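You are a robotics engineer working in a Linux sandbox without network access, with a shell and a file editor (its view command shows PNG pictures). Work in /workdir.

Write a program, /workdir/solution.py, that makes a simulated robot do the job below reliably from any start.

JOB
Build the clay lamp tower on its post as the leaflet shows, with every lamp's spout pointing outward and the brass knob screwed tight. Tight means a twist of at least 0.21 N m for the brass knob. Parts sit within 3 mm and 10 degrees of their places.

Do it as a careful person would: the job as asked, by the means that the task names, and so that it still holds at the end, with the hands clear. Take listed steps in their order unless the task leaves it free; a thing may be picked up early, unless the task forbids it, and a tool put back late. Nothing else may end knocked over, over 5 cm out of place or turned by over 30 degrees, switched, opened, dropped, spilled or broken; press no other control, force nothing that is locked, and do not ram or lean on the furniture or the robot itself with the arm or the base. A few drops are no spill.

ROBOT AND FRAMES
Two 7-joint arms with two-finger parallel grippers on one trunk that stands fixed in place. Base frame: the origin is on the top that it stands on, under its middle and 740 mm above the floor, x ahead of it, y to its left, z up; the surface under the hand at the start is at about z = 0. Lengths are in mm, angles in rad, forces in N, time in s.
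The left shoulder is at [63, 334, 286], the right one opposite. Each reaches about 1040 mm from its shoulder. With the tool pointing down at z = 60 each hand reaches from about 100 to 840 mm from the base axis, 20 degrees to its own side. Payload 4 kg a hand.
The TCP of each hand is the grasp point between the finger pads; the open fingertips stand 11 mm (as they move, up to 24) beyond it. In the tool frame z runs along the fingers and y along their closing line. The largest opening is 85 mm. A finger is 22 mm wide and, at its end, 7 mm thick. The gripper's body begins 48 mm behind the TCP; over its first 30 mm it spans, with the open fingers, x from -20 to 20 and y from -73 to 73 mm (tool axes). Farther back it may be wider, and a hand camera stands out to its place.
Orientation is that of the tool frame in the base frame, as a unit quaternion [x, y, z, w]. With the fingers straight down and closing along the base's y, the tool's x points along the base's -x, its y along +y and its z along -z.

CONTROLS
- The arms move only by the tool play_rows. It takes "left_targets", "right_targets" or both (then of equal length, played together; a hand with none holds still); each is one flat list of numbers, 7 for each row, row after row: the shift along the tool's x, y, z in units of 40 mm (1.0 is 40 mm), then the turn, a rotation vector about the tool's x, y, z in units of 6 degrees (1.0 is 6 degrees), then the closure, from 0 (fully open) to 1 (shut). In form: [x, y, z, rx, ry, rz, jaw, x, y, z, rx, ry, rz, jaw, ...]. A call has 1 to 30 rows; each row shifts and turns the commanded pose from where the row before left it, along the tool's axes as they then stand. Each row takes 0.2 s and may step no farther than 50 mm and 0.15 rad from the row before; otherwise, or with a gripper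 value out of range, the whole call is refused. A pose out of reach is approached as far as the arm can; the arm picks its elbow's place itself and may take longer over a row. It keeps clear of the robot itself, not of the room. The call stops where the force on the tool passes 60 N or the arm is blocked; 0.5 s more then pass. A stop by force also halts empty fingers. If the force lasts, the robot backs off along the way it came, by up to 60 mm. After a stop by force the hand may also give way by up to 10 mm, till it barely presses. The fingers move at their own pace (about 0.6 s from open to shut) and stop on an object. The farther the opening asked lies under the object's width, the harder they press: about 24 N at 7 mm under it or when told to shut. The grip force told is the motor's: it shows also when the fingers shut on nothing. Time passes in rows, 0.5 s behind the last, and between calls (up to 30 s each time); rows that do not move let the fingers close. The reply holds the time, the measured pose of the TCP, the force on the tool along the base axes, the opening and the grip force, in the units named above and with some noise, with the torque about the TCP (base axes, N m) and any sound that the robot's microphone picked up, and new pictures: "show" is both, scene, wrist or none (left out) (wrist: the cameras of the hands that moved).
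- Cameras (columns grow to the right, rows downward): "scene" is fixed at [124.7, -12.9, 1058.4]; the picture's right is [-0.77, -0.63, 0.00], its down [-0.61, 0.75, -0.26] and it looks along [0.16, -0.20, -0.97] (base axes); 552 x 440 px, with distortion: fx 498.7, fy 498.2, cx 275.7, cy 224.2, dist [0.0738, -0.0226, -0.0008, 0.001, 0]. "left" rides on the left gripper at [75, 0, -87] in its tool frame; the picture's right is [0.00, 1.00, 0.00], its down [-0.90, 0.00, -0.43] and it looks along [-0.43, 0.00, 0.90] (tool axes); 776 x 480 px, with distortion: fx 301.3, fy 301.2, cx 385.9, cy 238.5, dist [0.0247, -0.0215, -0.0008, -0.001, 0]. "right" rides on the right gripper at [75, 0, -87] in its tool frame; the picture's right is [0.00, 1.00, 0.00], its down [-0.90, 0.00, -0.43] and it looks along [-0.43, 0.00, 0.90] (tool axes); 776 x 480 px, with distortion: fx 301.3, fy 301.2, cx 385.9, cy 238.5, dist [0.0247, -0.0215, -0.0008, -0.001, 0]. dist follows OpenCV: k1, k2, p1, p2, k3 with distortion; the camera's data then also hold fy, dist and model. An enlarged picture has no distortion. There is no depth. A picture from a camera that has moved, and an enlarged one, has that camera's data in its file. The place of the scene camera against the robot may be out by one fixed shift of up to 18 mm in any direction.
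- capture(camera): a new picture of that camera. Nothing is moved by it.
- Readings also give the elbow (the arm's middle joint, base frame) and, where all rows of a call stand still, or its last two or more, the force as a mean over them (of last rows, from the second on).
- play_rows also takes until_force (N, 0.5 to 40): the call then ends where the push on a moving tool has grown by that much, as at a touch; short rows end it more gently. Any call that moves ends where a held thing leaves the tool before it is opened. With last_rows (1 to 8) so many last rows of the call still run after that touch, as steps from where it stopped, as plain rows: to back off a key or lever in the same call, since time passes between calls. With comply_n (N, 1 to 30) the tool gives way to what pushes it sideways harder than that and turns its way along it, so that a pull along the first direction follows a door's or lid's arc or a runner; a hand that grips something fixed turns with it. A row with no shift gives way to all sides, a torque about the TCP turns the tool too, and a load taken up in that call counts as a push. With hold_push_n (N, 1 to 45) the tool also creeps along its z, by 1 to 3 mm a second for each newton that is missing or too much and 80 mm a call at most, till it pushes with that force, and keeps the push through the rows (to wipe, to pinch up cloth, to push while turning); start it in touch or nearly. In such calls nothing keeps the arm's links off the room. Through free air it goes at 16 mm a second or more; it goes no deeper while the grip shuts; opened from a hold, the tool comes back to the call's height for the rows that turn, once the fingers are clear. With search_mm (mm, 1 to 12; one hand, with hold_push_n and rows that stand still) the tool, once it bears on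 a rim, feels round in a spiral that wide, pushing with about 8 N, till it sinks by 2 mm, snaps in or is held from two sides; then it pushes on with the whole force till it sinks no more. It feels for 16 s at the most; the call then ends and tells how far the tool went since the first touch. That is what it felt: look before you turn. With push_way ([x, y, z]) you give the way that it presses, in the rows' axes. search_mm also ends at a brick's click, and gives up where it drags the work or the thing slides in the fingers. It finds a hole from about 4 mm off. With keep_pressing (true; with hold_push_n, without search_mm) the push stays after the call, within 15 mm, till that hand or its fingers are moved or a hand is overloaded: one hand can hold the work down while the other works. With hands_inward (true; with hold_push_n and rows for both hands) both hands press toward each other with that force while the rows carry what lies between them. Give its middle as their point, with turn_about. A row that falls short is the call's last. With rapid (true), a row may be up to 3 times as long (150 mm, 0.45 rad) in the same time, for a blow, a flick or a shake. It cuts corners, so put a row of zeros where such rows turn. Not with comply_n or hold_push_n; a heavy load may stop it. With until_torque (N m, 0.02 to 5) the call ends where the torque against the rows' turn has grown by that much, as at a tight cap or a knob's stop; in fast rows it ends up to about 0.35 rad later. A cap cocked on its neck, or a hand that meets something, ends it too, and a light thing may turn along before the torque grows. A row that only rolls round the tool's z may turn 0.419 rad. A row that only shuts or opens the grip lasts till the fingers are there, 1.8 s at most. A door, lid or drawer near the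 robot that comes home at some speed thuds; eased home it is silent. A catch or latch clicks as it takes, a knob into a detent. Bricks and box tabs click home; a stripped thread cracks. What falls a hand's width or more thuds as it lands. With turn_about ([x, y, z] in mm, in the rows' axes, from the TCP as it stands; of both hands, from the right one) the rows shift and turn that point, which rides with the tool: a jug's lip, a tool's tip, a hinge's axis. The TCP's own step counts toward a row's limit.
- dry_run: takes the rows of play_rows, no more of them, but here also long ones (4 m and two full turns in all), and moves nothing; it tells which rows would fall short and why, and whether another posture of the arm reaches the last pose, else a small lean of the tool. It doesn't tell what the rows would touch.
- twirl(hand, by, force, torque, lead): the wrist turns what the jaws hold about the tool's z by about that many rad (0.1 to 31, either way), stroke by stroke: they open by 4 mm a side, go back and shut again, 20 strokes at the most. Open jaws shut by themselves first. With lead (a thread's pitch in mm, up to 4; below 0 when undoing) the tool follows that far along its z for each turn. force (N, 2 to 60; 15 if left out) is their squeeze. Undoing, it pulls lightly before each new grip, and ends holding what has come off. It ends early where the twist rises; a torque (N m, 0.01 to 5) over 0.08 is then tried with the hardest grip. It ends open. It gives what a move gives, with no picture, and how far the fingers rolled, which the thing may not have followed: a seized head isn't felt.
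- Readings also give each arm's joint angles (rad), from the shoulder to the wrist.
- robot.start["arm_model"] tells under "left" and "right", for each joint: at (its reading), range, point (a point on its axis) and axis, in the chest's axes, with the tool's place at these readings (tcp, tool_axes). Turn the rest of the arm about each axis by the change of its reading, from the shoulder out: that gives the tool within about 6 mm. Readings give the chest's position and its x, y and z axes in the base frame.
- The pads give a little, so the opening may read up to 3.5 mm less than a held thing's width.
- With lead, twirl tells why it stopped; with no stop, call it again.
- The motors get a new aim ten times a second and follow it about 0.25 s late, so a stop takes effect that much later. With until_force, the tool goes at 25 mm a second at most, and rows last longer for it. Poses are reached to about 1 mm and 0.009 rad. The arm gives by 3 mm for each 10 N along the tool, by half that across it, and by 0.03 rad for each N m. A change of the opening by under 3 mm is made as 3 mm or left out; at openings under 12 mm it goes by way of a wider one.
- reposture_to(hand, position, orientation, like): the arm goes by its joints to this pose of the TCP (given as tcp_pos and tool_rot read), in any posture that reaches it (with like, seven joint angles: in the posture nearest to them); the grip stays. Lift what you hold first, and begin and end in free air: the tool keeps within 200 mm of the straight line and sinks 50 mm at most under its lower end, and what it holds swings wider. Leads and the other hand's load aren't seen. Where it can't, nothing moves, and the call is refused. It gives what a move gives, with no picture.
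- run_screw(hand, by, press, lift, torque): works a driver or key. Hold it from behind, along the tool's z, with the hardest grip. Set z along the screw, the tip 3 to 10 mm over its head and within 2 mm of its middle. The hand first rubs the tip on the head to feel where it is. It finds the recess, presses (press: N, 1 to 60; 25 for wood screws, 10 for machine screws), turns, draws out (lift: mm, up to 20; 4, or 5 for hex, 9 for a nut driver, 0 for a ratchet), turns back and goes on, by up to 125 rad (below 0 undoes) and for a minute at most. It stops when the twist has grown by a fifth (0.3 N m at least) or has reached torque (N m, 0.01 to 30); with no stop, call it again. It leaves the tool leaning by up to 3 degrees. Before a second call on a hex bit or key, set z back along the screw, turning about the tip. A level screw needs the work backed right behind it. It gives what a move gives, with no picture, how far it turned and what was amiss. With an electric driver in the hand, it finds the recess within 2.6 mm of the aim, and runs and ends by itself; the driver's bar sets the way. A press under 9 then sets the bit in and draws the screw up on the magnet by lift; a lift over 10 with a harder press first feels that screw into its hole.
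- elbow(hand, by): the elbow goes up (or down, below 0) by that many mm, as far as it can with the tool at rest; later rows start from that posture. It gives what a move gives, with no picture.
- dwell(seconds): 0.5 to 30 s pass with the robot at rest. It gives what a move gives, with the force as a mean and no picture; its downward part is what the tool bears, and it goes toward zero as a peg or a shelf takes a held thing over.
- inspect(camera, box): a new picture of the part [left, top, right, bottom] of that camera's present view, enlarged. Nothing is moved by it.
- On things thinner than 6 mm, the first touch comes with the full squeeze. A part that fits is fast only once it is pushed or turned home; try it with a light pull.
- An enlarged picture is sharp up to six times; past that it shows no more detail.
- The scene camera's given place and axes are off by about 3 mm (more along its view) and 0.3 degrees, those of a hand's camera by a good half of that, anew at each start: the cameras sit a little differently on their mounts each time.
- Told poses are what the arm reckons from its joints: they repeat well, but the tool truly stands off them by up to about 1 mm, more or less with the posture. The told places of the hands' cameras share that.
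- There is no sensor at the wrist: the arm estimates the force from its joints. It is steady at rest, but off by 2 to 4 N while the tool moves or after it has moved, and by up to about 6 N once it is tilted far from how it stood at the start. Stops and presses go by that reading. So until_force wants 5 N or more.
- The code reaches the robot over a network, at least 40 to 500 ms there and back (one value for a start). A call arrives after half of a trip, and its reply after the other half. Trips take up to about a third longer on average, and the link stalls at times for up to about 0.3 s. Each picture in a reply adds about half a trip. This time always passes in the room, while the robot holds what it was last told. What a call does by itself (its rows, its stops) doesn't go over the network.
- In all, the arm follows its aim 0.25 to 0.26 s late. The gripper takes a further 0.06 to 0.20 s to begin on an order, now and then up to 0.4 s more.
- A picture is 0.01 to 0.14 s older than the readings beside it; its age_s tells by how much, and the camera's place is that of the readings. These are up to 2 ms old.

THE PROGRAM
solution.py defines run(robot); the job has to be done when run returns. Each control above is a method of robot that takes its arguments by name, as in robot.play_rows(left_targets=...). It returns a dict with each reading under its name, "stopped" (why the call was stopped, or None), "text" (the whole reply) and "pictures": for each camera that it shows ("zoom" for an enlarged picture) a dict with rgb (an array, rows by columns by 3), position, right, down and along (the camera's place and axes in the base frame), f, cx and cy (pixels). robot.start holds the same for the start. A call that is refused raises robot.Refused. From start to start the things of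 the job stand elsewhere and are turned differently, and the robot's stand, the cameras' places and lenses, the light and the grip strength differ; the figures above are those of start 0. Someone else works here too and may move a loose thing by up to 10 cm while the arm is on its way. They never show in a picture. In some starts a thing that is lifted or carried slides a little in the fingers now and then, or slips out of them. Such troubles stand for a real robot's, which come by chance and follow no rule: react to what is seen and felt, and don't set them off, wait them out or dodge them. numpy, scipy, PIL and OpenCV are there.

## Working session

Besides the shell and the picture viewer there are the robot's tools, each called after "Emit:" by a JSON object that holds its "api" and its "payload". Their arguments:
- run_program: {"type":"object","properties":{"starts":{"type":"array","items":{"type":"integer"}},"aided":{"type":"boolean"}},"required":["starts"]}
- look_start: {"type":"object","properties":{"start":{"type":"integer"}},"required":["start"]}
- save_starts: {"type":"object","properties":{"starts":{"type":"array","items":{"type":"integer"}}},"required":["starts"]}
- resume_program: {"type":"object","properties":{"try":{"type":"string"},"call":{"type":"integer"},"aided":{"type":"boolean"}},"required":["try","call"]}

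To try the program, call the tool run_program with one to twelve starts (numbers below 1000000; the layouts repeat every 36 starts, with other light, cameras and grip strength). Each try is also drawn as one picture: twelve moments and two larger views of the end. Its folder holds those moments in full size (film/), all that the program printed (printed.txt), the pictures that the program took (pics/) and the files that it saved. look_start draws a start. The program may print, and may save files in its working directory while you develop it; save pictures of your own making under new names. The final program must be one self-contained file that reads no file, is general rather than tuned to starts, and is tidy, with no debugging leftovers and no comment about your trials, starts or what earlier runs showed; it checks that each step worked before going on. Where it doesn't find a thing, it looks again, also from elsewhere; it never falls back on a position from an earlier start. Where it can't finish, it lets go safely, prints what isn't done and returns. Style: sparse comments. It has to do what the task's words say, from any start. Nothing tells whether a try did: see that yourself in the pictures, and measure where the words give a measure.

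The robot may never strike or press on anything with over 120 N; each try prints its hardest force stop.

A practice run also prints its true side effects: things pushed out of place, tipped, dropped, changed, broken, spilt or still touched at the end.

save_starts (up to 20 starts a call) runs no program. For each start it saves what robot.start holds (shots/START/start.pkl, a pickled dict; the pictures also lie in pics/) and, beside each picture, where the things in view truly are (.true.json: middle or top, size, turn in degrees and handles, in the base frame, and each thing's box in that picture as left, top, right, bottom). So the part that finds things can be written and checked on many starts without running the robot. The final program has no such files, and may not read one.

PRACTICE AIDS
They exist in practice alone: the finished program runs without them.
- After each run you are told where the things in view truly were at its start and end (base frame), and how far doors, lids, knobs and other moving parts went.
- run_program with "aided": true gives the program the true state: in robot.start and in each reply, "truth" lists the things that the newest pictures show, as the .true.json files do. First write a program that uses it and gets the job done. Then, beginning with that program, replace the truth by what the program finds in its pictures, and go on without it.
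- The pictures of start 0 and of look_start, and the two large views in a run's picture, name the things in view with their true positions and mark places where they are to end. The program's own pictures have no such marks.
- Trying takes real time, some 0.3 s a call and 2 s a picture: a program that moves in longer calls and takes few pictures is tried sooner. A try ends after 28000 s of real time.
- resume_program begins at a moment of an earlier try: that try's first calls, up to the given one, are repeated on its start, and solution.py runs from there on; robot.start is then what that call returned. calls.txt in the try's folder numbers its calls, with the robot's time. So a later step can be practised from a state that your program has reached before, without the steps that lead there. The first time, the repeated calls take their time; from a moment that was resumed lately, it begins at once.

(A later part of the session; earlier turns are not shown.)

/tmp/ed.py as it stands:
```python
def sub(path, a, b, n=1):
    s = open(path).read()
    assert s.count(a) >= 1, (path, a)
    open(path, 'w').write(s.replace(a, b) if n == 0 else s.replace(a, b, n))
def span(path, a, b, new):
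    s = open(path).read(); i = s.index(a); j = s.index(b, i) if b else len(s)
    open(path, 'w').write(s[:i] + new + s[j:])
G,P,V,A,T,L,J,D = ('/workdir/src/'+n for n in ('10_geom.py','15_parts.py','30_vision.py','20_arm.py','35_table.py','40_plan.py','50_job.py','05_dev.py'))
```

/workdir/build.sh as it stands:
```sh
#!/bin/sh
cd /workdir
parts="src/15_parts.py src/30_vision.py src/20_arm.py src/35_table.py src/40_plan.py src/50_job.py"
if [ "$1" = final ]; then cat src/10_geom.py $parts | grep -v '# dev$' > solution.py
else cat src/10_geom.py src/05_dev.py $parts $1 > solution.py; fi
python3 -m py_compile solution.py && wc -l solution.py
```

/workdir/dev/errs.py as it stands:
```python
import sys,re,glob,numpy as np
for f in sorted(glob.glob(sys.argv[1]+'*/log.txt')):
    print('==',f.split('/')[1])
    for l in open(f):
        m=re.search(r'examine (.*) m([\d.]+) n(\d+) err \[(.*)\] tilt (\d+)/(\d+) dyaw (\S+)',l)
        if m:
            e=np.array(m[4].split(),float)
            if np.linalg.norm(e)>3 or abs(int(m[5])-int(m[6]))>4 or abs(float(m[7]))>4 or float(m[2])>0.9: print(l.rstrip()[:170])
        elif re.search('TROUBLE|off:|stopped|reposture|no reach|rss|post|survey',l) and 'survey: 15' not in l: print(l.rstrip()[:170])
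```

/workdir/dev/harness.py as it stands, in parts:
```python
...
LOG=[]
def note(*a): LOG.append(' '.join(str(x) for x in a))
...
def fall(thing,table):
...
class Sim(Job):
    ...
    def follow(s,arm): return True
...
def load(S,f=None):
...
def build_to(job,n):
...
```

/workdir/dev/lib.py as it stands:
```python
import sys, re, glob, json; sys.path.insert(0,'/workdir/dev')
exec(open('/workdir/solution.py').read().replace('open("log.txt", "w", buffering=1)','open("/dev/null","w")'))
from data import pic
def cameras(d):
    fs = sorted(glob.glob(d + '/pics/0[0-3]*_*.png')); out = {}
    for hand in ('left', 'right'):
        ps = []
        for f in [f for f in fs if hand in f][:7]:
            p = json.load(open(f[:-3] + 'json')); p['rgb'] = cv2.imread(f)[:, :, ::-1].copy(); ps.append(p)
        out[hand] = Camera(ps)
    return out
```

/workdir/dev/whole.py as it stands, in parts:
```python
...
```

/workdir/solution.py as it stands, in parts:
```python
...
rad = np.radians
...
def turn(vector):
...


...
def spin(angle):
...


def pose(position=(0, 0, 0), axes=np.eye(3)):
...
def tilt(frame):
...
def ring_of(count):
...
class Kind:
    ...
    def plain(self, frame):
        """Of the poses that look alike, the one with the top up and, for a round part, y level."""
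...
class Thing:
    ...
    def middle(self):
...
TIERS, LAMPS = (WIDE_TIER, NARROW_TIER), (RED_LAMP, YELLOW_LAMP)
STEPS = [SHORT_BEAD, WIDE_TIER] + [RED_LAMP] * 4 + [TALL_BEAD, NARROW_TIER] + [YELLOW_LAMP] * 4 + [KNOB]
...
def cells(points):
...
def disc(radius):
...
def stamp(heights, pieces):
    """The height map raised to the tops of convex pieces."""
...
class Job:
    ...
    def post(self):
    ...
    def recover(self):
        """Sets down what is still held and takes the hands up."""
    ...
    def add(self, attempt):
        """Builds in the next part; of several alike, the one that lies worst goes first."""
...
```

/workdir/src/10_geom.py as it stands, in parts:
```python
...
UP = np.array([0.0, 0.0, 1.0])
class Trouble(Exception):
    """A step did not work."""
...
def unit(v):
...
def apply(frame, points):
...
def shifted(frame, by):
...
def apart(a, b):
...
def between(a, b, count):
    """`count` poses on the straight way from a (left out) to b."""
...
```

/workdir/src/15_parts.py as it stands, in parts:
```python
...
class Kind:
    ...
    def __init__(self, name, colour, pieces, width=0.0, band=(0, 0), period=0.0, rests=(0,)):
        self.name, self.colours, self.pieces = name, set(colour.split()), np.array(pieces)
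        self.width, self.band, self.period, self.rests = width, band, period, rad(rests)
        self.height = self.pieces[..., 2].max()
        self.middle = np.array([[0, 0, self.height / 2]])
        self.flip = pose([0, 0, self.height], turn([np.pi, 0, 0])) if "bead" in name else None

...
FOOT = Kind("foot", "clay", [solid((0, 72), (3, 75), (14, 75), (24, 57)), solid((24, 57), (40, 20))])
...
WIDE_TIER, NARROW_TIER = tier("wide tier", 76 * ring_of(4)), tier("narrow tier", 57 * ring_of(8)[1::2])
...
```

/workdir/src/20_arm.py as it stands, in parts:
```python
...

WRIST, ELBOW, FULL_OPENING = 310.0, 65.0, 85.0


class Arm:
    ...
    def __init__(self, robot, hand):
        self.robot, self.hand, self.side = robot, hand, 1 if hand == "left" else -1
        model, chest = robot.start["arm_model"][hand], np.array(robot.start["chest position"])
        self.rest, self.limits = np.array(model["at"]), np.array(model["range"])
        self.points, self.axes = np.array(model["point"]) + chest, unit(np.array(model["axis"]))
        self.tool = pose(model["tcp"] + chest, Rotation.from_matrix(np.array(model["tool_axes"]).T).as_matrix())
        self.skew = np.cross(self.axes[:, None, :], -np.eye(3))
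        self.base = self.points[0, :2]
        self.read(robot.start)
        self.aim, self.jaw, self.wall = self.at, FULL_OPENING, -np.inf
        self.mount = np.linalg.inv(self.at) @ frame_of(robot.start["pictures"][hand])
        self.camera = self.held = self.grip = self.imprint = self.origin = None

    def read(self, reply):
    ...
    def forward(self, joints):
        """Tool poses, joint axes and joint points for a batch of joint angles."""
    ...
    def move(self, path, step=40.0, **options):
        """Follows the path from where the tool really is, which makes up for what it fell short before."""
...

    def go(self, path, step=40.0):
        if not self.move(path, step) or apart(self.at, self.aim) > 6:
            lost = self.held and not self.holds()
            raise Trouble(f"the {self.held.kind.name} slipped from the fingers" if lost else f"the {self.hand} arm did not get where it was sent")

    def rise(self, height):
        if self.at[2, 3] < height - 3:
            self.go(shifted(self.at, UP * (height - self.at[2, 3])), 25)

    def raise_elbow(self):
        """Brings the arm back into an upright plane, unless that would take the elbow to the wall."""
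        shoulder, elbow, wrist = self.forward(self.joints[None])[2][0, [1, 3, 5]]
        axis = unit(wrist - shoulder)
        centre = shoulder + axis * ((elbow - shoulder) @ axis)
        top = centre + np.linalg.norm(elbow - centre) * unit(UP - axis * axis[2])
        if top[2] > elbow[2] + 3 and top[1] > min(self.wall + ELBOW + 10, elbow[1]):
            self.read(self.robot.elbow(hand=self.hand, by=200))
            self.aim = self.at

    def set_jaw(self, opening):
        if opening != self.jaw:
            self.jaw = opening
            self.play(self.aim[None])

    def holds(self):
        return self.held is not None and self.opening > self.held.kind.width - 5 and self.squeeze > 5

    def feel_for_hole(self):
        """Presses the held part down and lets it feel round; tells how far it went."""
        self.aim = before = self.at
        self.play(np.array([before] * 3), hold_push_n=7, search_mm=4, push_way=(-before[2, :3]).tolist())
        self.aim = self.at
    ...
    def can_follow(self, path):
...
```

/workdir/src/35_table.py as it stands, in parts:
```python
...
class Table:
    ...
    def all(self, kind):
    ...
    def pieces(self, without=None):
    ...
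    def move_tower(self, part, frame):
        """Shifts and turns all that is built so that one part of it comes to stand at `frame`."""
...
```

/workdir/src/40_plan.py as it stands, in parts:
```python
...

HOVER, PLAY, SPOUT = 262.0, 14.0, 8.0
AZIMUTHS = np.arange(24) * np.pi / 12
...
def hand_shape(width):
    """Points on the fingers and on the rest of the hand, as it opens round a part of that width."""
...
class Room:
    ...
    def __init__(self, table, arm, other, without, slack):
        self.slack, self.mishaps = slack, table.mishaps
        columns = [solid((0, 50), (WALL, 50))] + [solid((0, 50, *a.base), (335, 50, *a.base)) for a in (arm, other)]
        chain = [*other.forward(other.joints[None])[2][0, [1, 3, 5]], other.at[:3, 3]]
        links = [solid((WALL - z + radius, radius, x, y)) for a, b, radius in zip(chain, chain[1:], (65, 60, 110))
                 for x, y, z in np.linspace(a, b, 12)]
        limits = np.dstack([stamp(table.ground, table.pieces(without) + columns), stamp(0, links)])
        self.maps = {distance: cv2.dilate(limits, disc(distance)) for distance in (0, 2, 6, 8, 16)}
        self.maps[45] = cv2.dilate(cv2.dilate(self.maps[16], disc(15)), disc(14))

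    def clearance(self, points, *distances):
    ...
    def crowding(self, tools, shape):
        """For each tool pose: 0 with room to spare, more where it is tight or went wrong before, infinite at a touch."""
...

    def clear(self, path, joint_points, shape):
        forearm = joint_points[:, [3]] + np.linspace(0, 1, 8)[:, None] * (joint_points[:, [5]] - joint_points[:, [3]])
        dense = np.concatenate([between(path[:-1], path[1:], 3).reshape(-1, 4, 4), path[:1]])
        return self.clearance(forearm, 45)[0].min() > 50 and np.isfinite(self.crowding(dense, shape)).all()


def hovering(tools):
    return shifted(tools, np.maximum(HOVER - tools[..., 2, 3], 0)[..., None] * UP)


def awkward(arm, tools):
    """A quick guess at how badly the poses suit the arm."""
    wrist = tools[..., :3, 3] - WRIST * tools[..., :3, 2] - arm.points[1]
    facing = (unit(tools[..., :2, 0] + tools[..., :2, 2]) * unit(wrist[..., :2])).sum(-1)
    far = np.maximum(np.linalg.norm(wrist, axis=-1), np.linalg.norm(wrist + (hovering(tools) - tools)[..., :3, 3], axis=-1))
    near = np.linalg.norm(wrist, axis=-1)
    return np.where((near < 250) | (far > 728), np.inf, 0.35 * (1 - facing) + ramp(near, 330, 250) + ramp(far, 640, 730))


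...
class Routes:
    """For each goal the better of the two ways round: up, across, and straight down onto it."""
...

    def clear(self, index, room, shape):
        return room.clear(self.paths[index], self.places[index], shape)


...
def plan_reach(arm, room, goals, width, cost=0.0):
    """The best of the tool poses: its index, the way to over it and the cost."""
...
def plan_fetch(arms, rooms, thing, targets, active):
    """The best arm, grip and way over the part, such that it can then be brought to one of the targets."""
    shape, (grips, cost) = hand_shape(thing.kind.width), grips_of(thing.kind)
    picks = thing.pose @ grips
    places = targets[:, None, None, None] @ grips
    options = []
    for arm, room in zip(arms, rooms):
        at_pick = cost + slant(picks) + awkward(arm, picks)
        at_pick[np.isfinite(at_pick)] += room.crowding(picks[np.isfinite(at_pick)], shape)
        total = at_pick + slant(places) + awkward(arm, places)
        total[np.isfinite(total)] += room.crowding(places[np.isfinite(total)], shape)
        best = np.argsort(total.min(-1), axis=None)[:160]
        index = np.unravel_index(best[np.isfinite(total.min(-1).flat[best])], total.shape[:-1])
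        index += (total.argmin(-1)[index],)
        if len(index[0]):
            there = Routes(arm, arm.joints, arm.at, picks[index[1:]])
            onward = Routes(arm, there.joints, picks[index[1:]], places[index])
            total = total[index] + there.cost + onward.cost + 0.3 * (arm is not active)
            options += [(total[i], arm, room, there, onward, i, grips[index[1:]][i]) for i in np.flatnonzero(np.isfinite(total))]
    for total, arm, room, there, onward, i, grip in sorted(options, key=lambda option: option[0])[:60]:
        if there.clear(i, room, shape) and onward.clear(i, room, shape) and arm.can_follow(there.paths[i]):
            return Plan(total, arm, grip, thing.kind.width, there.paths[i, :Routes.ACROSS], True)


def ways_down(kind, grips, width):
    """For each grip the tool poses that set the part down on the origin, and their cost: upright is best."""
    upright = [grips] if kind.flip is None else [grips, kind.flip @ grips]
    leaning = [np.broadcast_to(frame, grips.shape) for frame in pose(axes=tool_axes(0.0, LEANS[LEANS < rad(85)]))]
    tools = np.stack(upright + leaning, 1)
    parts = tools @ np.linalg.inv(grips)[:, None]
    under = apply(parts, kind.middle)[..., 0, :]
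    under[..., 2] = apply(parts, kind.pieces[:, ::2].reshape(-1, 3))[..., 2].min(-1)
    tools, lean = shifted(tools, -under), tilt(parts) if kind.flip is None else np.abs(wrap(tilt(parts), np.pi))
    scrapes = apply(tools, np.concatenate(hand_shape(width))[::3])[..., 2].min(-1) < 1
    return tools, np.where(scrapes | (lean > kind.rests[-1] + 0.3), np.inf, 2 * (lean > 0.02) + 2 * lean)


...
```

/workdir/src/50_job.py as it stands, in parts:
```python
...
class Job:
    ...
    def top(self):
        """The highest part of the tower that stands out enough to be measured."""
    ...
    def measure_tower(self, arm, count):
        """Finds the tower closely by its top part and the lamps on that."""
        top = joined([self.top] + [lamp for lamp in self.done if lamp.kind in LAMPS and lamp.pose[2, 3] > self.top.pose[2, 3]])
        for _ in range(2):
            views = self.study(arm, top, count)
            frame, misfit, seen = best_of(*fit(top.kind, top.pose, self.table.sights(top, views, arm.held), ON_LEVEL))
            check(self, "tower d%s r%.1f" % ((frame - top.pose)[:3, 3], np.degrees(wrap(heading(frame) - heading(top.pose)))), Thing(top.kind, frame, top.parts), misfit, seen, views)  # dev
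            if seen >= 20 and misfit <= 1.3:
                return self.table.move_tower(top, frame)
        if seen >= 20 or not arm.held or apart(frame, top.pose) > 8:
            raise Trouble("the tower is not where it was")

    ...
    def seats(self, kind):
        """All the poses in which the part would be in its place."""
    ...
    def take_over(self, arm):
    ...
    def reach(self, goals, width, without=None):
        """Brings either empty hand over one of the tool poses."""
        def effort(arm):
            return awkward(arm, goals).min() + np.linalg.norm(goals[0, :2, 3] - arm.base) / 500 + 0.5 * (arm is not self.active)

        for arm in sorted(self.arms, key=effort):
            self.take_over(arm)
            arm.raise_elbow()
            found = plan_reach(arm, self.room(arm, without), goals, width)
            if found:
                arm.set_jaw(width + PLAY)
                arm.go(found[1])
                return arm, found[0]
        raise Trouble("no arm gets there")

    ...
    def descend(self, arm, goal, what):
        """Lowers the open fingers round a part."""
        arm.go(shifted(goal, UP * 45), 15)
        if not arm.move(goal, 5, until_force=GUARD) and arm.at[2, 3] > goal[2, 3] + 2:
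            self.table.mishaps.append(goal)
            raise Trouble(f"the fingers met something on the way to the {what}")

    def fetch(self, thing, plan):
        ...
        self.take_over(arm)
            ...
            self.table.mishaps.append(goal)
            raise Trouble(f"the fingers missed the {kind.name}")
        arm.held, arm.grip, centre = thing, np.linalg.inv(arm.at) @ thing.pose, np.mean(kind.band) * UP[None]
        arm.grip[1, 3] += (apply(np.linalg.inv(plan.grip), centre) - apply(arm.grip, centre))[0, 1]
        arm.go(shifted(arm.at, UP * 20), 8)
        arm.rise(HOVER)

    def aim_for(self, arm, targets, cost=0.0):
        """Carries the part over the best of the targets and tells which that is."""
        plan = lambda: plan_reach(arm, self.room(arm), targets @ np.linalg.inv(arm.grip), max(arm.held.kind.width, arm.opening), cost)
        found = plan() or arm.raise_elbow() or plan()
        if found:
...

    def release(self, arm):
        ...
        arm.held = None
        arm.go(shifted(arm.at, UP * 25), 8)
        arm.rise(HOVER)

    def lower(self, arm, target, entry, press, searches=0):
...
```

Emit:
{"api": "resume_program", "payload": {"try": "016_start8", "call": 197}}

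```text
start 8: the program ran to its end; ended at 267 s after 7 calls; force stops 0; side effects: tower lamp is still touched; picture: runs/017_start8/film.png
truly, at the start (base frame, mm): lamp tower foot middle [215.0, 15.0, 97.0], turned -83.0 degrees; short bead middle [360.0, 89.0, 20.0], turned -176.0 degrees; wide tier middle [402.0, 354.0, 28.0], turned -170.0 degrees; red oil lamp middle [151.0, 163.0, 25.0], turned 169.0 degrees; red oil lamp middle [184.0, 241.0, 25.0], turned -110.0 degrees; red oil lamp middle [136.0, 325.0, 17.0], turned -161.0 degrees; red oil lamp middle [279.0, 156.0, 25.0], turned -100.0 degrees; tall bead middle [369.0, -119.0, 35.0], turned 138.0 degrees; narrow tier middle [400.0, -322.0, 28.0], turned -84.0 degrees; yellow oil lamp middle [154.0, -120.0, 25.0], turned -140.0 degrees; yellow oil lamp middle [150.0, -210.0, 25.0], turned 145.0 degrees; yellow oil lamp middle [188.0, -304.0, 25.0], turned -60.0 degrees; yellow oil lamp middle [279.0, -134.0, 25.0], turned -100.0 degrees; brass knob middle [171.0, -403.0, 15.0], turned -143.0 degrees; leaflet middle [560.0, -16.0, 133.0], turned -95.0 degrees; narrow tier board middle [288.0, -240.0, 6.0], turned -90.0 degrees
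truly, at the end (base frame, mm): lamp tower foot middle [215.0, 15.0, 97.0], turned -83.0 degrees; short bead middle [214.0, 16.0, 54.0], turned 101.0 degrees; wide tier middle [215.0, 16.0, 84.0], turned -83.0 degrees; red oil lamp middle [151.0, 163.0, 25.0], turned 169.0 degrees; red oil lamp middle [184.0, 241.0, 25.0], turned -110.0 degrees; red oil lamp middle [176.0, 325.0, 63.0], turned -161.0 degrees; red oil lamp middle [279.0, 156.0, 25.0], turned -100.0 degrees; tall bead middle [369.0, -119.0, 35.0], turned 138.0 degrees; narrow tier middle [400.0, -322.0, 28.0], turned -84.0 degrees; yellow oil lamp middle [154.0, -120.0, 25.0], turned -140.0 degrees; yellow oil lamp middle [150.0, -210.0, 25.0], turned 145.0 degrees; yellow oil lamp middle [188.0, -304.0, 25.0], turned -60.0 degrees; yellow oil lamp middle [279.0, -134.0, 25.0], turned -100.0 degrees; brass knob middle [171.0, -403.0, 15.0], turned -143.0 degrees; wide tier board middle [288.0, 260.0, 6.0], turned -90.0 degrees; cloth middle [276.0, 602.0, 26.0], its own corners [[272.0, 603.0, 1.0], [232.0, 695.0, 10.0], [225.0, 553.0, 16.0], [220.0, 499.0, 1.0]], 20% lying open

left_joint angles: [0.072, 0.901, 0.274, 2.299, -0.26, 0.874, -2.731]
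left_elbow: [391.1, 312.0, 546.1]
left hand out of reach, approached as far as the arm can: row 2 (row 2: the arm would meet the robot's body; short by 7.0 mm and 0.0 rad)
right_tcp_pos: [233.9, -464.0, 324.6]
right_tool_rot: [1.0, 0.0, 0.0, 0.001]
right_wrist_force: [1.2, 0.2, 0.9]
right_torque: [-0.22, 0.13, 0.15]
right_opening: 50.7
right_finger_force: 0.0
right_joint angles: [-1.089, -0.218, -0.325, 1.976, -0.07, 1.374, 0.787]
right_elbow: [12.0, -250.1, 696.1]
left joints allow a turn about the tool's z of: [0.349, 0.0]
chest position: [-0.0, 0.0, 285.9]
chest axes: [[1.0, 0.0, 0.0], [0.0, 1.0, 0.0], [0.0, 0.0, 1.0]]
[0, 0, 40] left hand would fall short: row 1, 2, 3, 4 (row 1: the arm would meet the robot's body; short by 10.0 mm and 0.0 rad; no clear posture reaches the last pose from here; it does with the tool turned by [0.105, 0.175, -0.157] rad about the base axes)
[40, 0, 40] every row is in reach
[40, 0, 0] every row is in reach
[20, 0, 40] every row is in reach
[100, 0, 100] every row is in reach
time: 265.5
left_tcp_pos: [138.5, 326.8, 39.1]
left_tool_rot: [-0.026, 0.905, -0.065, -0.419]
left_wrist_force: [-3.5, -2.5, -0.4]
left_torque: [0.22, -0.49, -0.14]
left_opening: 55.7
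left_finger_force: 25.7
left_joint angles: [0.072, 0.902, 0.274, 2.299, -0.262, 0.874, -2.731]
left_elbow: [390.9, 311.9, 544.9]
left hand out of reach, approached as far as the arm can: row 1 (row 1: the arm would meet the robot's body; short by 10.0 mm and 0.0 rad)
right_tcp_pos: [233.9, -464.0, 324.6]
right_tool
time: 266.9
left_tcp_pos: [178.7, 327.1, 79.4]
left_tool_rot: [-0.025, 0.905, -0.065, -0.419]
left_wrist_force: [-5.2, -1.2, -0.3]
left_torque: [0.11, -0.63, 0.02]
left_opening: 55.7
left_finger_force: 25.5
left_joint angles: [0.14, 0.798, 0.356, 2.183, -0.239, 1.105, -2.754]
left_elbow: [361.1, 293.0, 578.0]
right_tcp_pos: [233.9, -464.0, 324.7]
right_tool_rot: [1.0, 0.0, 0.0, 0.001]
right_wrist_force: [1.1, 0.2, 0.9]
right_torque: [-0.21, 0.12, 0.14]
right_opening: 50.7
right_finger_force: 0.1
```

```bash
cd /workdir; ./build.sh; cat > /tmp/t.py <<'EOF'
exec(open('/workdir/dev/harness.py').read())
d='runs/016_start22'
job=load(22,sorted(glob.glob(d+'/state_*'))[-1]); arm=job.arms[0]; th=job.thing
tr=[]
with open(d+'/track.pkl','rb') as f:
    while True:
        try: tr.append(pickle.load(f))
        except EOFError: break
t=tr[-1]; arm.at=t['at']; th.pose=t['found']; arm.held=th; arm.grip=np.linalg.inv(arm.at)@th.pose
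arm.joints=arm.follow(np.array([1.9,0.1,-0.2,2.2,0.5,1.7,-2.8]),arm.at[None,None])[0][0,-1]
print(arm.at[:3,3],arm.at[:3,2],arm.joints,arm.forward(arm.joints[None])[2][0,[3,5]])
room=job.room(arm); shape=hand_shape(36); goals=job.seats(WIDE_TIER)@np.linalg.inv(arm.grip)
r=Routes(arm,arm.joints,arm.at,goals); print(r.cost)
for i in range(4):
    jp,path=r.places[i],r.paths[i]
    forearm = jp[:, [3]] + np.linspace(0, 1, 8)[:, None] * (jp[:, [5]] - jp[:, [3]])
    c=room.clearance(forearm,45)[0]; print(np.flatnonzero(c<50),np.flatnonzero(~np.isfinite(room.crowding(path,shape))), jp[:8,5])
EOF
python3 /tmp/t.py
```

```text
1621 solution.py
[139.5 203.1 314.8] [ 0.7  0.4 -0.6] [ 1.9  0.1 -0.2  2.2  0.5  1.7 -2.8] [[ 45.1 269.8 702. ]
 [-83.3  77.5 489. ]]
[inf inf inf 0.5]
[1 2 3 4 5 6 7 8] [1 2 3 4 5 6] [[ -83.3   77.5  489. ]
 [ -72.4   47.7  485.7]
 [ -57.6   18.2  482.4]
 [ -39.   -10.6  479.2]
 [ -16.6  -38.3  475.9]
 [   9.5  -64.4  472.6]
 [  39.3  -88.5  469.3]
 [  72.5 -110.3  466. ]]
[1 2 3 4 5] [ 1  2  3  4  5  7  8  9 10 11 12] [[-83.3  77.5 489. ]
 [-60.4  47.2 485.8]
 [-32.3  19.  482.6]
 [  0.7  -6.2 479.3]
 [ 38.3 -27.7 476. ]
 [ 79.9 -44.8 472.7]
 [125.1 -56.9 469.4]
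 [173.2 -63.3 466.1]]
[1 2 3 4] [1 2 3 4] [[-83.3  77.5 489. ]
 [-48.6  66.1 485.8]
 [-13.3  59.3 482.5]
 [ 22.   57.1 479.2]
 [ 56.6  59.4 475.9]
 [ 90.   66.  472.6]
 [121.7  76.6 469.4]
 [151.2  91.  466.1]]
[ 2  3  4  5  6  7  8  9 10 11 12 13] [ 1  2  3  4  5  6  7  8  9 10 11 12 13] [[-83.3  77.5 489. ]
 [-73.3  66.7 485.7]
 [-62.5  56.3 482.5]
 [-51.1  46.3 479.2]
 [-39.   36.8 475.9]
 [-26.2  27.9 472.6]
 [-12.8  19.5 469.3]
 [  1.2  11.6 466. ]]
```

```bash
cd /workdir; for s in 10 11 24; do echo "== $s"; grep -B3 TROUBLE runs/016_start$s/log.txt | cut -c1-170; done; python3 dev/errs.py runs/016 | grep -v "rss\|post \|stopped: the force\|TROUBLE\|no reach left 1561" | cut -c1-150; grep -h -A3 "searched" runs/016*/log.txt | grep -E "searched|lowered" | cut -c1-110 | head -24; grep -h "  tower" runs/016*/log.txt | sed -E 's/.*r-?[0-9.]+ (.*) m([0-9.]+) n([0-9]+) err \[(.*)\].*/\1|\2 \3 \4/' | python3 -c "
import sys,numpy as np,collections
d=collections.defaultdict(list)
for l in sys.stdin:
    k,v=l.split('|'); d[k].append([float(x) for x in v.split()])
for k,v in d.items():
    v=np.array(v); e=np.hypot(v[:,2],v[:,3]); print(k,len(v),'misfit',np.percentile(v[:,0],[50,95,100]),'seen',np.percentile(v[:,1],[0,5,50]),'err',np.percentile(e,[50,90,100]).round(1))"
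```

```text
== 10
  547 plan yellow lamp right cost 1.6 direct tilt 0 lean -18 az 180 z 33 | world slant 18 toward -20
  554    confirm d[-0.6 -0.   0.2] r[-0. -0. -0.] yellow lamp m0.26 n32 err [-0.3  1.  -0.5] tilt 0/0 dyaw -0.2 #509
  558    confirm d[-1.4 -0.4  0.5] r[0. 0. 0.] yellow lamp m3.00 n31 err [-2.9 93.6 -0.5] tilt 0/0 dyaw -1.2 #512
  558 TROUBLE the yellow lamp has been moved
== 11
  241 plan red lamp right cost 1.7 direct tilt 0 lean 0 az -135 z 33 | world slant 0 toward 79
  247    confirm d[0.  1.2 0. ] r[ 0. -0. -0.] red lamp m0.20 n32 err [ 0.5 -1.6 -0.5] tilt 0/0 dyaw -0.4 #204
  251    confirm d[-1.1  0.1  0.1] r[-0.   0.  -0.1] red lamp m2.99 n32 err [-2.8 76.6 -0.5] tilt 0/0 dyaw 49.7 #207
  251 TROUBLE the red lamp has been moved
== 24
  664    look narrow tier [  0. -50.   0.]
  666    look narrow tier [150. -50.   0.]
  666    examine narrow tier m2.88 n246 err [-63.8   5.    0. ] tilt 0/0 dyaw 3.9 #480
  666 TROUBLE the narrow tier is not where it was
== 016_start10
  575    reposture left [ 3.  -0.4  2.7  1.3  0.2  1.4 -0.4] [518.3 214.1 325.3] [491.1 -42.8 325. ] [inf]
== 016_start11
== 016_start12
== 016_start15
  129    reposture right [ 1.1  0.3  0.2  1.7  2.7 -1.1 -1.7] [269.5  71.9 262. ] [ 395.1 -388.6  325. ] [inf]
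  802    no reach left 384 5 0 [ 1.5  0.   2.7  1.8 -0.   1.3  1.1]
  802    no reach left 48 1 0 [ 1.5  0.   2.7  1.8 -0.   1.3  1.1]
  841    no reach left 48 1 0 [ 1.5  0.   2.7  1.8 -0.   1.3  1.1]
== 016_start22
   48    off: red lamp [234.6 469.3  13.1] err [-2.8 -2.9 -6. ] tilt 53/49 dyaw 0.0
  202    no reach left 4 4 1 [ 1.9  0.1 -0.2  2.2  0.5  1.7 -2.8]
  202    no reach left 4 4 1 [ 1.9  0.1 -0.2  2.2  0.5  1.7 -2.8]
== 016_start24
   52    off: brass knob [ 169.  -180.4   24. ] err [-1.   0.6 -3. ] tilt 100/90 dyaw 0.0
  326    reposture left [ 0.4  0.1  0.1  1.9 -2.9 -1.3  0.9] [351.4 320.9 262.4] [220. 680. 325.] [inf]
  338    no reach right 384 2 2 [ 1.1  0.1  0.8  1.7 -0.1  1.3 -0.3]
  513    no reach left 1 0 0 [-0.7  0.3 -0.5  1.7  0.3  1.4  0.6]
  514    no reach left 1 0 0 [-0.7  0.3 -0.5  1.7  0.3  1.4  0.6]
  666    examine narrow tier m2.88 n246 err [-63.8   5.    0. ] tilt 0/0 dyaw 3.9 #480
  674    reposture left [-2.3 -0.2 -2.9  1.9 -0.2  0.8  0.6] [370.6  36.5 260.8] [220. 680. 325.] [inf]
  711    off: brass knob [ 168.8 -180.9   23.6] err [-1.2  0.1 -3.4] tilt 104/90 dyaw 0.0
  736    reposture left [-2.3 -0.3 -2.8  1.7 -0.3  0.9  0.7] [427.1  24.4 262.4] [220. 680. 325.] [inf]
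 1023    no reach right 384 3 0 [ 2.1  0.1  1.3  2.   0.1  1.3 -2.7]
 1028    no reach left 384 9 6 [-1.1  0.2  0.   1.6 -0.   1.4  1.2]
 1028    no reach right 384 3 0 [ 1.5  0.1  1.2  1.7 -0.1  1.4 -0.3]
 1028    no reach left 48 1 1 [-1.1  0.2  0.   1.6 -0.   1.4  1.2]
 1076    no reach left 384 1 0 [-1.1  0.2  0.   1.6 -0.   1.4  1.2]
 1076    no reach left 48 1 1 [-1.1  0.2  0.   1.6 -0.   1.4  1.2]
== 016_start31
   58    off: red lamp [232.7 421.9  11.3] err [-1.9  0.9 -2.7] tilt 0/12 dyaw 0.0
  136    no reach left 24 24 0 [ 3.  -0.6  2.9  1.6 -0.6  1.6  2.5]
  136    reposture left [ 3.  -0.6  2.9  1.6 -0.6  1.6  2.5] [368.4 119.9 262.2] [284. 586. 325.] [inf]
  908    no reach left 384 11 11 [-0.6  0.1  0.3  1.7 -0.   1.3  0.9]
  908    no reach left 48 1 1 [-0.6  0.1  0.3  1.7 -0.   1.3  0.9]
  965    no reach left 384 4 1 [-0.6  0.1  0.3  1.7 -0.   1.3  0.9]
== 016_start8
   49    off: brass knob [ 184.3 -406.2   25.6] err [13.3 -3.2 10.6] tilt 30/90 dyaw 0.0
  109    searched [ 0.5 -1.8 54.5] [1.7 1.  2.4]
  114    lowered [-0.2  0.1  0.7] [ 0.5  0.1 -0.5] [-1.  -0.7  9.6] 39.5
  110    searched [ 0.3  0.2 51.4] [ 2.5 -0.2  5.6]
  115    lowered [-0.2  0.2  1.2] [ 0.1  0.  -0.3] [ 2.1 -1.   6.7] 39.2
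  147    searched [-1.2  1.8 53.1] [ 1.  -1.2 -0.6]
  151    lowered [-0.5 -0.6  0.1] [-0.3  0.1 -0. ] [-0.1 -0.7  6.6] 39.7
foot 27 misfit [0.32  0.527 0.69 ] seen [ 3.   7.7 32. ] err [1.9 3.1 4.3]
wide tier 44 misfit [0.44 0.64 0.65] seen [66.   74.45 94.5 ] err [0.9 2.4 2.8]
narrow tier 36 misfit [0.48   0.7475 0.84  ] seen [63.  75.5 89. ] err [0.7 1.8 2.4]
```

```bash
cd /workdir; cat > /tmp/e.py <<'EOF'
exec(open('/tmp/ed.py').read())
span(A,"    def go(self, path, step=40.0):","    def raise_elbow(",'''    def go(self, path, step=40.0):
        if not self.move(path, step) or apart(self.at, self.aim) > 6:
            self.fail()
        self.trail += list(np.reshape(path, (-1, 4, 4))) if self.held else []

    def fail(self):
        lost = self.held and not self.holds()
        raise Trouble(f"the {self.held.kind.name} slipped from the fingers" if lost else f"the {self.hand} arm did not get where it was sent")

    def rise(self, height, step=25.0):
        """Goes straight up, or on a slant where the arm can't."""
        for slope in (0, 0.2, -0.2, 0.4, -0.4, 0.7, -0.7, 1.2):
            way = height - self.at[2, 3]
            goal = shifted(self.at, way * np.r_[slope * unit(self.at[:2, 3] - self.base), 1])
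            if way > 5 and (not slope or self.can_follow(between(self.at, goal, 30))) and not self.move(goal, step):
                self.fail()
        if self.at[2, 3] < height - 6:
            self.fail()

    def lift(self):
        self.rise(self.at[2, 3] + 25, 8)
        self.rise(HOVER)
        self.trail = [self.at]

    def retrace(self):
        """Goes back, up high, the way that it has come with its load."""
        note("   retrace", len(self.trail))  # dev
        self.go(hovering(np.array(self.trail[::-1])))
        self.trail = [self.at]

''')
sub(A,"self.aim, self.jaw, self.wall = self.at, FULL_OPENING, -np.inf","self.aim, self.jaw, self.wall, self.trail = self.at, FULL_OPENING, -np.inf, [self.at]")
sub(A,"WRIST, ELBOW, FULL_OPENING = 310.0, 65.0, 85.0\n",'''WRIST, ELBOW, FULL_OPENING, HOVER = 310.0, 65.0, 85.0, 262.0


def hovering(tools):
    return shifted(tools, np.maximum(HOVER - tools[..., 2, 3], 0)[..., None] * UP)
''')
span(L,"def hovering(tools):","def awkward(","")
sub(L,"HOVER, PLAY, SPOUT = 262.0, 14.0, 8.0","PLAY, SPOUT = 14.0, 8.0")
span(L,"    def clear(self, path, joint_points, shape):","\n\ndef awkward(",'''    def clear(self, path, joint_points, shape, load=None):
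        """Whether the forearm and the hand keep clear on the way and, while up high, the load as well."""
        forearm = joint_points[:, [3]] + np.linspace(0, 1, 8)[:, None] * (joint_points[:, [5]] - joint_points[:, [3]])
        dense = np.concatenate([path[:1], between(path[:-1], path[1:], 3).reshape(-1, 4, 4)])
        load = self.load if load is None else load
        if load is not None:
            hits = self.clearance(apply(dense, load), 8 - self.slack)[0] < 4
            if hits[dense[:, 2, 3] > HOVER - 5].any() and not hits[0]:
                return False
        return self.clearance(forearm, 45)[0].min() > 50 and np.isfinite(self.crowding(dense, shape)).all()
''')
sub(L,"        self.slack, self.mishaps = slack, table.mishaps\n","        self.slack, self.mishaps = slack, table.mishaps\n        self.load = apply(arm.grip, arm.held.kind.points) if arm.held else None\n")
sub(L,'''    def clear(self, index, room, shape):
        return room.clear(self.paths[index], self.places[index], shape)''','''    def clear(self, index, room, shape, load=None):
        return room.clear(self.paths[index], self.places[index], shape, load)''')
sub(L,"        if there.clear(i, room, shape) and onward.clear(i, room, shape) and arm.can_follow(there.paths[i]):","        load = apply(np.linalg.inv(grip), thing.kind.points)\n        if there.clear(i, room, shape) and onward.clear(i, room, shape, load) and arm.can_follow(there.paths[i]):")
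sub(L,"apply(parts, kind.pieces[:, ::2].reshape(-1, 3))","apply(parts, kind.points)")
sub(P,"        self.height = self.pieces[..., 2].max()\n","        self.points, self.height = self.pieces[:, ::2].reshape(-1, 3), self.pieces[..., 2].max()\n")
sub(J,'''        arm.go(shifted(arm.at, UP * 20), 8)
        arm.rise(HOVER)
''','''        arm.trail = [arm.at]
        arm.lift()
        self.table.mishaps.pop()
''')
sub(J,'''        arm.go(shifted(arm.at, UP * 25), 8)
        arm.rise(HOVER)
''','''        arm.lift()
''',0)
sub(J,'''        self.take_over(arm)
        arm.set_jaw(plan.width + PLAY)
''','''        self.take_over(arm)
        self.table.mishaps.append(goal)
        arm.set_jaw(plan.width + PLAY)
''')
sub(J,'''            self.table.mishaps.append(goal)
            raise Trouble(f"the fingers missed''','''            raise Trouble(f"the fingers missed''')
sub(J,"found = plan() or arm.raise_elbow() or plan()","found = plan() or arm.raise_elbow() or plan() or arm.retrace() or plan()")
sub(J,'''        plan = lambda: plan_reach(arm, self.room(arm), targets @ np.linalg.inv(arm.grip), max(arm.held.kind.width, arm.opening), cost)
''','''        def plan():
            return plan_reach(arm, self.room(arm), targets @ np.linalg.inv(arm.grip), max(arm.held.kind.width, arm.opening), cost)

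''')
EOF
python3 /tmp/e.py; ./build.sh; grep -h -B2 "  tower.*foot" runs/016_start{10,11,12,15,24}/log.txt | grep -v "^--\|gripped\|DONE\|reposture" | cut -c1-100 | head -50
```

```text
1651 solution.py
   86    look foot [-100. -200.    0.]
   88    look foot [  50. -200.    0.]
   88    tower d[-1.6  0.6  0.1] r4.1 foot m0.36 n46 err [-1.3  1.4 -0.7] tilt 0/0 dyaw 0.0 #75
  116    look foot [0. 0. 0.]
  116    tower d[ 1.1 -0.8  0. ] r-1.4 foot m0.11 n32 err [-0.2  0.7 -0.7] tilt 0/0 dyaw 0.0 #94
  146    look foot [-100. -200.    0.]
  147    look foot [-100. -200.    0.]
  147    tower d[-0.1  1.5 -0.1] r-2.7 foot m0.69 n45 err [-0.3  2.1 -0.8] tilt 0/0 dyaw 0.0 #125
   92    look foot [-100. -200.    0.]
   95    look foot [ 200. -100.    0.]
   95    tower d[-0.8 -1.6 -0.3] r1.1 foot m0.48 n40 err [-0.9 -2.2  0.8] tilt 0/0 dyaw 0.0 #72
  127    look foot [0. 0. 0.]
  127    tower d[-0.4  0.4 -0.2] r-0.5 foot m0.39 n32 err [-0.3 -0.8  0.9] tilt 0/0 dyaw 0.0 #92
  157    look foot [-100. -200.    0.]
  160    look foot [50. 50.  0.]
  160    tower d[-0.2 -3.4 -0.1] r1.4 foot m0.53 n16 err [-0.6 -4.3  1. ] tilt 0/0 dyaw 0.0 #123
  162    look foot [ 0. 50.  0.]
  164    look foot [ -50. -100.    0.]
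  164    tower d[ 0.4 -1.8  0. ] r-3.1 foot m0.45 n3 err [ 0.  -2.6  1. ] tilt 0/0 dyaw 0.0 #130
   87    look foot [ 200. -100.    0.]
   90    look foot [-100. -200.    0.]
   90    tower d[0.3 1.3 0.3] r-0.4 foot m0.38 n40 err [-0.9  2.2 -1. ] tilt 0/0 dyaw 0.0 #72
  128    look foot [0. 0. 0.]
  128    tower d[ 0.6 -1.7  0.1] r1.8 foot m0.19 n32 err [-0.4  0.5 -1.2] tilt 0/0 dyaw 0.0 #94
  157    look foot [-100. -200.    0.]
  160    look foot [50. 50.  0.]
  160    tower d[-1.4  2.3  0.1] r-4.6 foot m0.43 n16 err [-1.8  2.9 -1.2] tilt 0/0 dyaw 0.0 #125
  161    look foot [ 0. 50.  0.]
  163    look foot [ -50. -100.    0.]
  163    tower d[-1.7  1.4 -0. ] r-4.2 foot m0.31 n5 err [-2.1  1.9 -1.3] tilt 0/0 dyaw 0.0 #132
   86    look foot [ 200. -100.    0.]
   88    look foot [ 100. -200.    0.]
   88    tower d[-0.2  2.1  0.1] r-2.4 foot m0.32 n47 err [-1.2  1.  -1.1] tilt 0/0 dyaw 0.0 #73
  126    look foot [0. 0. 0.]
  126    tower d[ 0.1 -1.   0.1] r-1.0 foot m0.17 n32 err [-1.1 -0.1 -1.1] tilt 0/0 dyaw 0.0 #95
  170    look foot [150. 150.   0.]
  172    look foot [-50. 200.   0.]
  172    tower d[ 0.3 -0.7  0. ] r3.6 foot m0.11 n30 err [-0.8 -0.7 -1.2] tilt 0/0 dyaw 0.0 #131
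   94    look foot [100. 150.   0.]
   96    look foot [-50. 200.   0.]
   96    tower d[-2.2 -0.5 -0.1] r-0.1 foot m0.21 n23 err [-2.7 -0.1  0.3] tilt 0/0 dyaw 0.0 #72
  130    look foot [0. 0. 0.]
  130    tower d[ 0.8 -0.4 -0.1] r2.5 foot m0.28 n30 err [-2.  -0.5  0.3] tilt 0/0 dyaw 0.0 #92
  167    look foot [-50. 200.   0.]
  169    look foot [100. 200.   0.]
  169    tower d[-0.5 -0.2 -0.1] r-0.8 foot m0.15 n33 err [-2.5 -0.6  0.3] tilt 0/0 dyaw 0.0 #123
```

```bash
cd /workdir; cat > /tmp/e.py <<'EOF'
exec(open('/tmp/ed.py').read())
sub(J,'''            if seen >= 20 and misfit <= 1.3:
                return self.table.move_tower(top, frame)
''','''            # Past a load, little shows of the foot: that counts for less than what was seen before.
            if arm.held and self.top.kind is FOOT and seen >= 10 and misfit <= 1.3 and apart(frame, top.pose) < 5:
                return self.table.move_tower(top, shifted(top.pose, 0.35 * (frame - top.pose)[:3, 3]))
            if seen >= 20 and misfit <= 1.3:
                return self.table.move_tower(top, frame)
''')
EOF
python3 /tmp/e.py; ./build.sh
python3 - <<'EOF'
import glob,shutil,os
for d in glob.glob('/workdir/runs/01[56]_start*'):
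    S=d.split('start')[1]; fs=sorted(glob.glob(d+'/state_0*.pkl'))
    if fs and not os.path.exists(f'/workdir/my/states/{S}.pkl'): shutil.copy(fs[0],f'/workdir/my/states/{S}.pkl')
EOF
ls my/states; export OMP_NUM_THREADS=1; (python3 dev/whole.py 5 24 22 35 4 6 7 9 10 11 > /tmp/w1.txt 2>&1 &  python3 dev/whole.py 8 15 31 28 2 13 25 30 33 12 > /tmp/w2.txt 2>&1; wait); cat /tmp/w1.txt /tmp/w2.txt | grep -v "SHIFT\|set down" | cut -c1-140
```

```text
1654 solution.py
10.pkl
11.pkl
12.pkl
13.pkl
15.pkl
2.pkl
22.pkl
24.pkl
25.pkl
28.pkl
30.pkl
31.pkl
33.pkl
35.pkl
4.pkl
5.pkl
6.pkl
7.pkl
8.pkl
9.pkl
== 5 rows 3114 elbow to wall 105 28s
      reposture left [ 2.8 -0.5  3.   1.7 -0.3  1.7  2.7] [333.8 277.8 262. ] [244. 668. 325.] [inf]
   TROUBLE no arm gets there
== 24 rows 3113 elbow to wall 97 26s
      reposture left [ 2.6 -0.3  3.   2.  -0.3  1.6  2.8] [236.5 290.  262. ] [220. 680. 325.] [inf]
== 22 rows 3254 elbow to wall 127 29s
      reposture left [ 2.4 -0.3  2.9  1.7 -0.2  1.3  2.1] [419.9 426.5 262. ] [320. 580. 325.] [inf]
== 35 rows 2721 elbow to wall 212 20s
== 4 rows 2678 elbow to wall 112 21s
== 6 rows 2701 elbow to wall 216 22s
== 7 rows 2435 elbow to wall 184 20s
== 9 rows 2755 elbow to wall 131 26s
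== 10 rows 2280 elbow to wall 170 20s
== 11 rows 2482 elbow to wall 171 23s
   plan yellow lamp right cost 8.9 direct tilt 0 lean -35 az -45 z 33 | world slant 35 toward -31
== 8 rows 3467 elbow to wall 155 39s
   TROUBLE there is no way to take the red lamp
   TROUBLE there is no way to take the red lamp
== 15 rows 3172 elbow to wall 132 31s
      reposture right [ 1.1  0.3  0.2  1.7  2.7 -1.1 -1.7] [268.8  71.2 262. ] [ 395.1 -388.6  325. ] [inf]
== 31 rows 2725 elbow to wall 130 23s
== 28 rows 3565 elbow to wall 92 33s
   plan red lamp left cost 7.7 direct tilt 0 lean -35 az 45 z 29 | world slant 35 toward 105
== 2 rows 2265 elbow to wall 193 19s
== 13 rows 2604 elbow to wall 201 22s
== 25 rows 2347 elbow to wall 276 18s
== 30 rows 2502 elbow to wall 237 22s
== 33 rows 2486 elbow to wall 247 23s
== 12 rows 2684 elbow to wall 122 23s
```

```bash
cd /workdir; cp solution.py my/sol_018.py; cat > dev/mc.py <<'EOF'
exec(open('/workdir/dev/harness.py').read())
rng=np.random.default_rng(int(sys.argv[1])); states=[int(os.path.basename(f)[:-4]) for f in glob.glob('/workdir/my/states/*.pkl')]
def scatter(job,th,mode):
    k=th.kind; H=stamp(job.table.ground,job.table.pieces(th))
    for _ in range(200):
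        c=th.middle[:2]+rng.uniform(20,100)*ring_of(36)[rng.integers(36)] if mode!='tower' else job.post.pose[:2,3]+rng.uniform(90,160)*ring_of(36)[rng.integers(36)]
        t=0 if mode=='moved' or k in TIERS else rad(rng.choice([0,50,180] if k in LAMPS else [0,90]))
        R=spin(rng.uniform(0,6.3))@turn([0,t,0])@spin(rng.uniform(1,5.3)); P=pose(np.r_[c,30]-R@k.middle[0],R)
        pts=apply(P,k.points); ix=cells(pts); big=cv2.dilate((H>job.table.level+1).astype('u1'),disc(10 if mode=='moved' else 2))
        if big[ix].any() or min(np.linalg.norm(c-b) for b in [(0,0),(60,330),(60,-330)])<95 or np.ptp(job.table.level[cells(pts[pts[:,2]<pts[:,2].min()+6])])>0: continue
        P[2,3]-=(pts[:,2]-job.table.level[ix]).min(); th.pose=k.plain(P); return True
for n in range(int(sys.argv[2])):
    S=int(rng.choice(states)); step=int(rng.integers(13)); mode=rng.choice(['moved','drop','drop','tower']); job=load(S)
    for th in job.table.things:
        if th.kind in LAMPS and tilt(th.pose)<rad(11): fall(th,job.table)
    build_to(job,step); kind=STEPS[step]; th=[t for t in job.table.all(kind) if not t.placed][0]
    if not scatter(job,th,mode): continue
    desc='%d %d %s %s %s tilt %.0f tower %.0f'%(S,step,mode,kind.name,th.middle,np.degrees(tilt(th.pose)),np.linalg.norm((th.pose-job.post.pose)[:2,3])); P0=th.pose.copy()
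    job.table.all=(lambda f:(lambda k:[t for t in f(k) if k is not kind or t.placed or t is th]))(job.table.all); LOG.clear(); res='FAIL'
    for attempt in range(3):
        try: job.add(attempt); res='ok'; break
        except Trouble as e:
            note('TROUBLE',e)
            try: job.recover(); job.take_over(None)
            except Trouble as e: note('TROUBLE2',e)
    print(res,desc,'shifts',sum('SHIFT' in l for l in LOG),set(l for l in LOG if re.search('TROUBLE|LIMIT',l)) or '',flush=True)
    if res!='ok': pickle.dump((S,step,P0),open('/workdir/my/mc_%s_%d.pkl'%(sys.argv[1],n),'wb'))
EOF
export OMP_NUM_THREADS=1; nohup python3 dev/mc.py 1 200 > /tmp/mc1.txt 2>&1 &
sleep 45; cat /tmp/mc1.txt
```

```text
ok 10 6 tower tall bead [ 526.4 -224.7   23. ] tilt 0 tower 148 shifts 0 
ok 15 11 tower yellow lamp [365.6  89.4  12.5] tilt 0 tower 122 shifts 0 
ok 30 3 moved red lamp [378.1  61.2  24.5] tilt 0 tower 196 shifts 0 
ok 6 9 moved yellow lamp [ 253.  -272.5   24.5] tilt 0 tower 175 shifts 0 
ok 30 5 tower red lamp [ 490.5 -156.5   12.5] tilt 180 tower 126 shifts 1 
ok 2 8 tower yellow lamp [ 456.1 -383.2   24.5] tilt 180 tower 150 shifts 1 
ok 35 8 drop yellow lamp [ 345.8 -286.3   28.6] tilt 50 tower 294 shifts 1 
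ok 22 3 drop red lamp [444.3 327.3  24.5] tilt 180 tower 223 shifts 1 
ok 9 0 drop short bead [ 508.7 -108.6   14. ] tilt 0 tower 109 shifts 0 
ok 10 8 drop yellow lamp [ 477.7 -351.5   28.6] tilt 50 tower 194 shifts 0 
FAIL 35 8 tower yellow lamp [472.1 -68.4  12.5] tilt 180 tower 105 shifts 0 {'TROUBLE there is no way to take the yellow lamp'}
ok 10 2 moved red lamp [354.2  -0.5  24.5] tilt 0 tower 177 shifts 0 
ok 7 5 drop red lamp [423.3 -44.1  28.5] tilt 50 tower 137 shifts 0 
ok 15 9 drop yellow lamp [277.3 -89.6  24.5] tilt 180 tower 203 shifts 1 
ok 25 0 tower short bead [ 378.9 -109.4   26. ] tilt 0 tower 143 shifts 0 
ok 4 0 drop short bead [518.1 -37.4  26. ] tilt 0 tower 185 shifts 0 
ok 6 4 tower red lamp [ 218.4 -193.5   12.5] tilt 180 tower 158 shifts 2 
```

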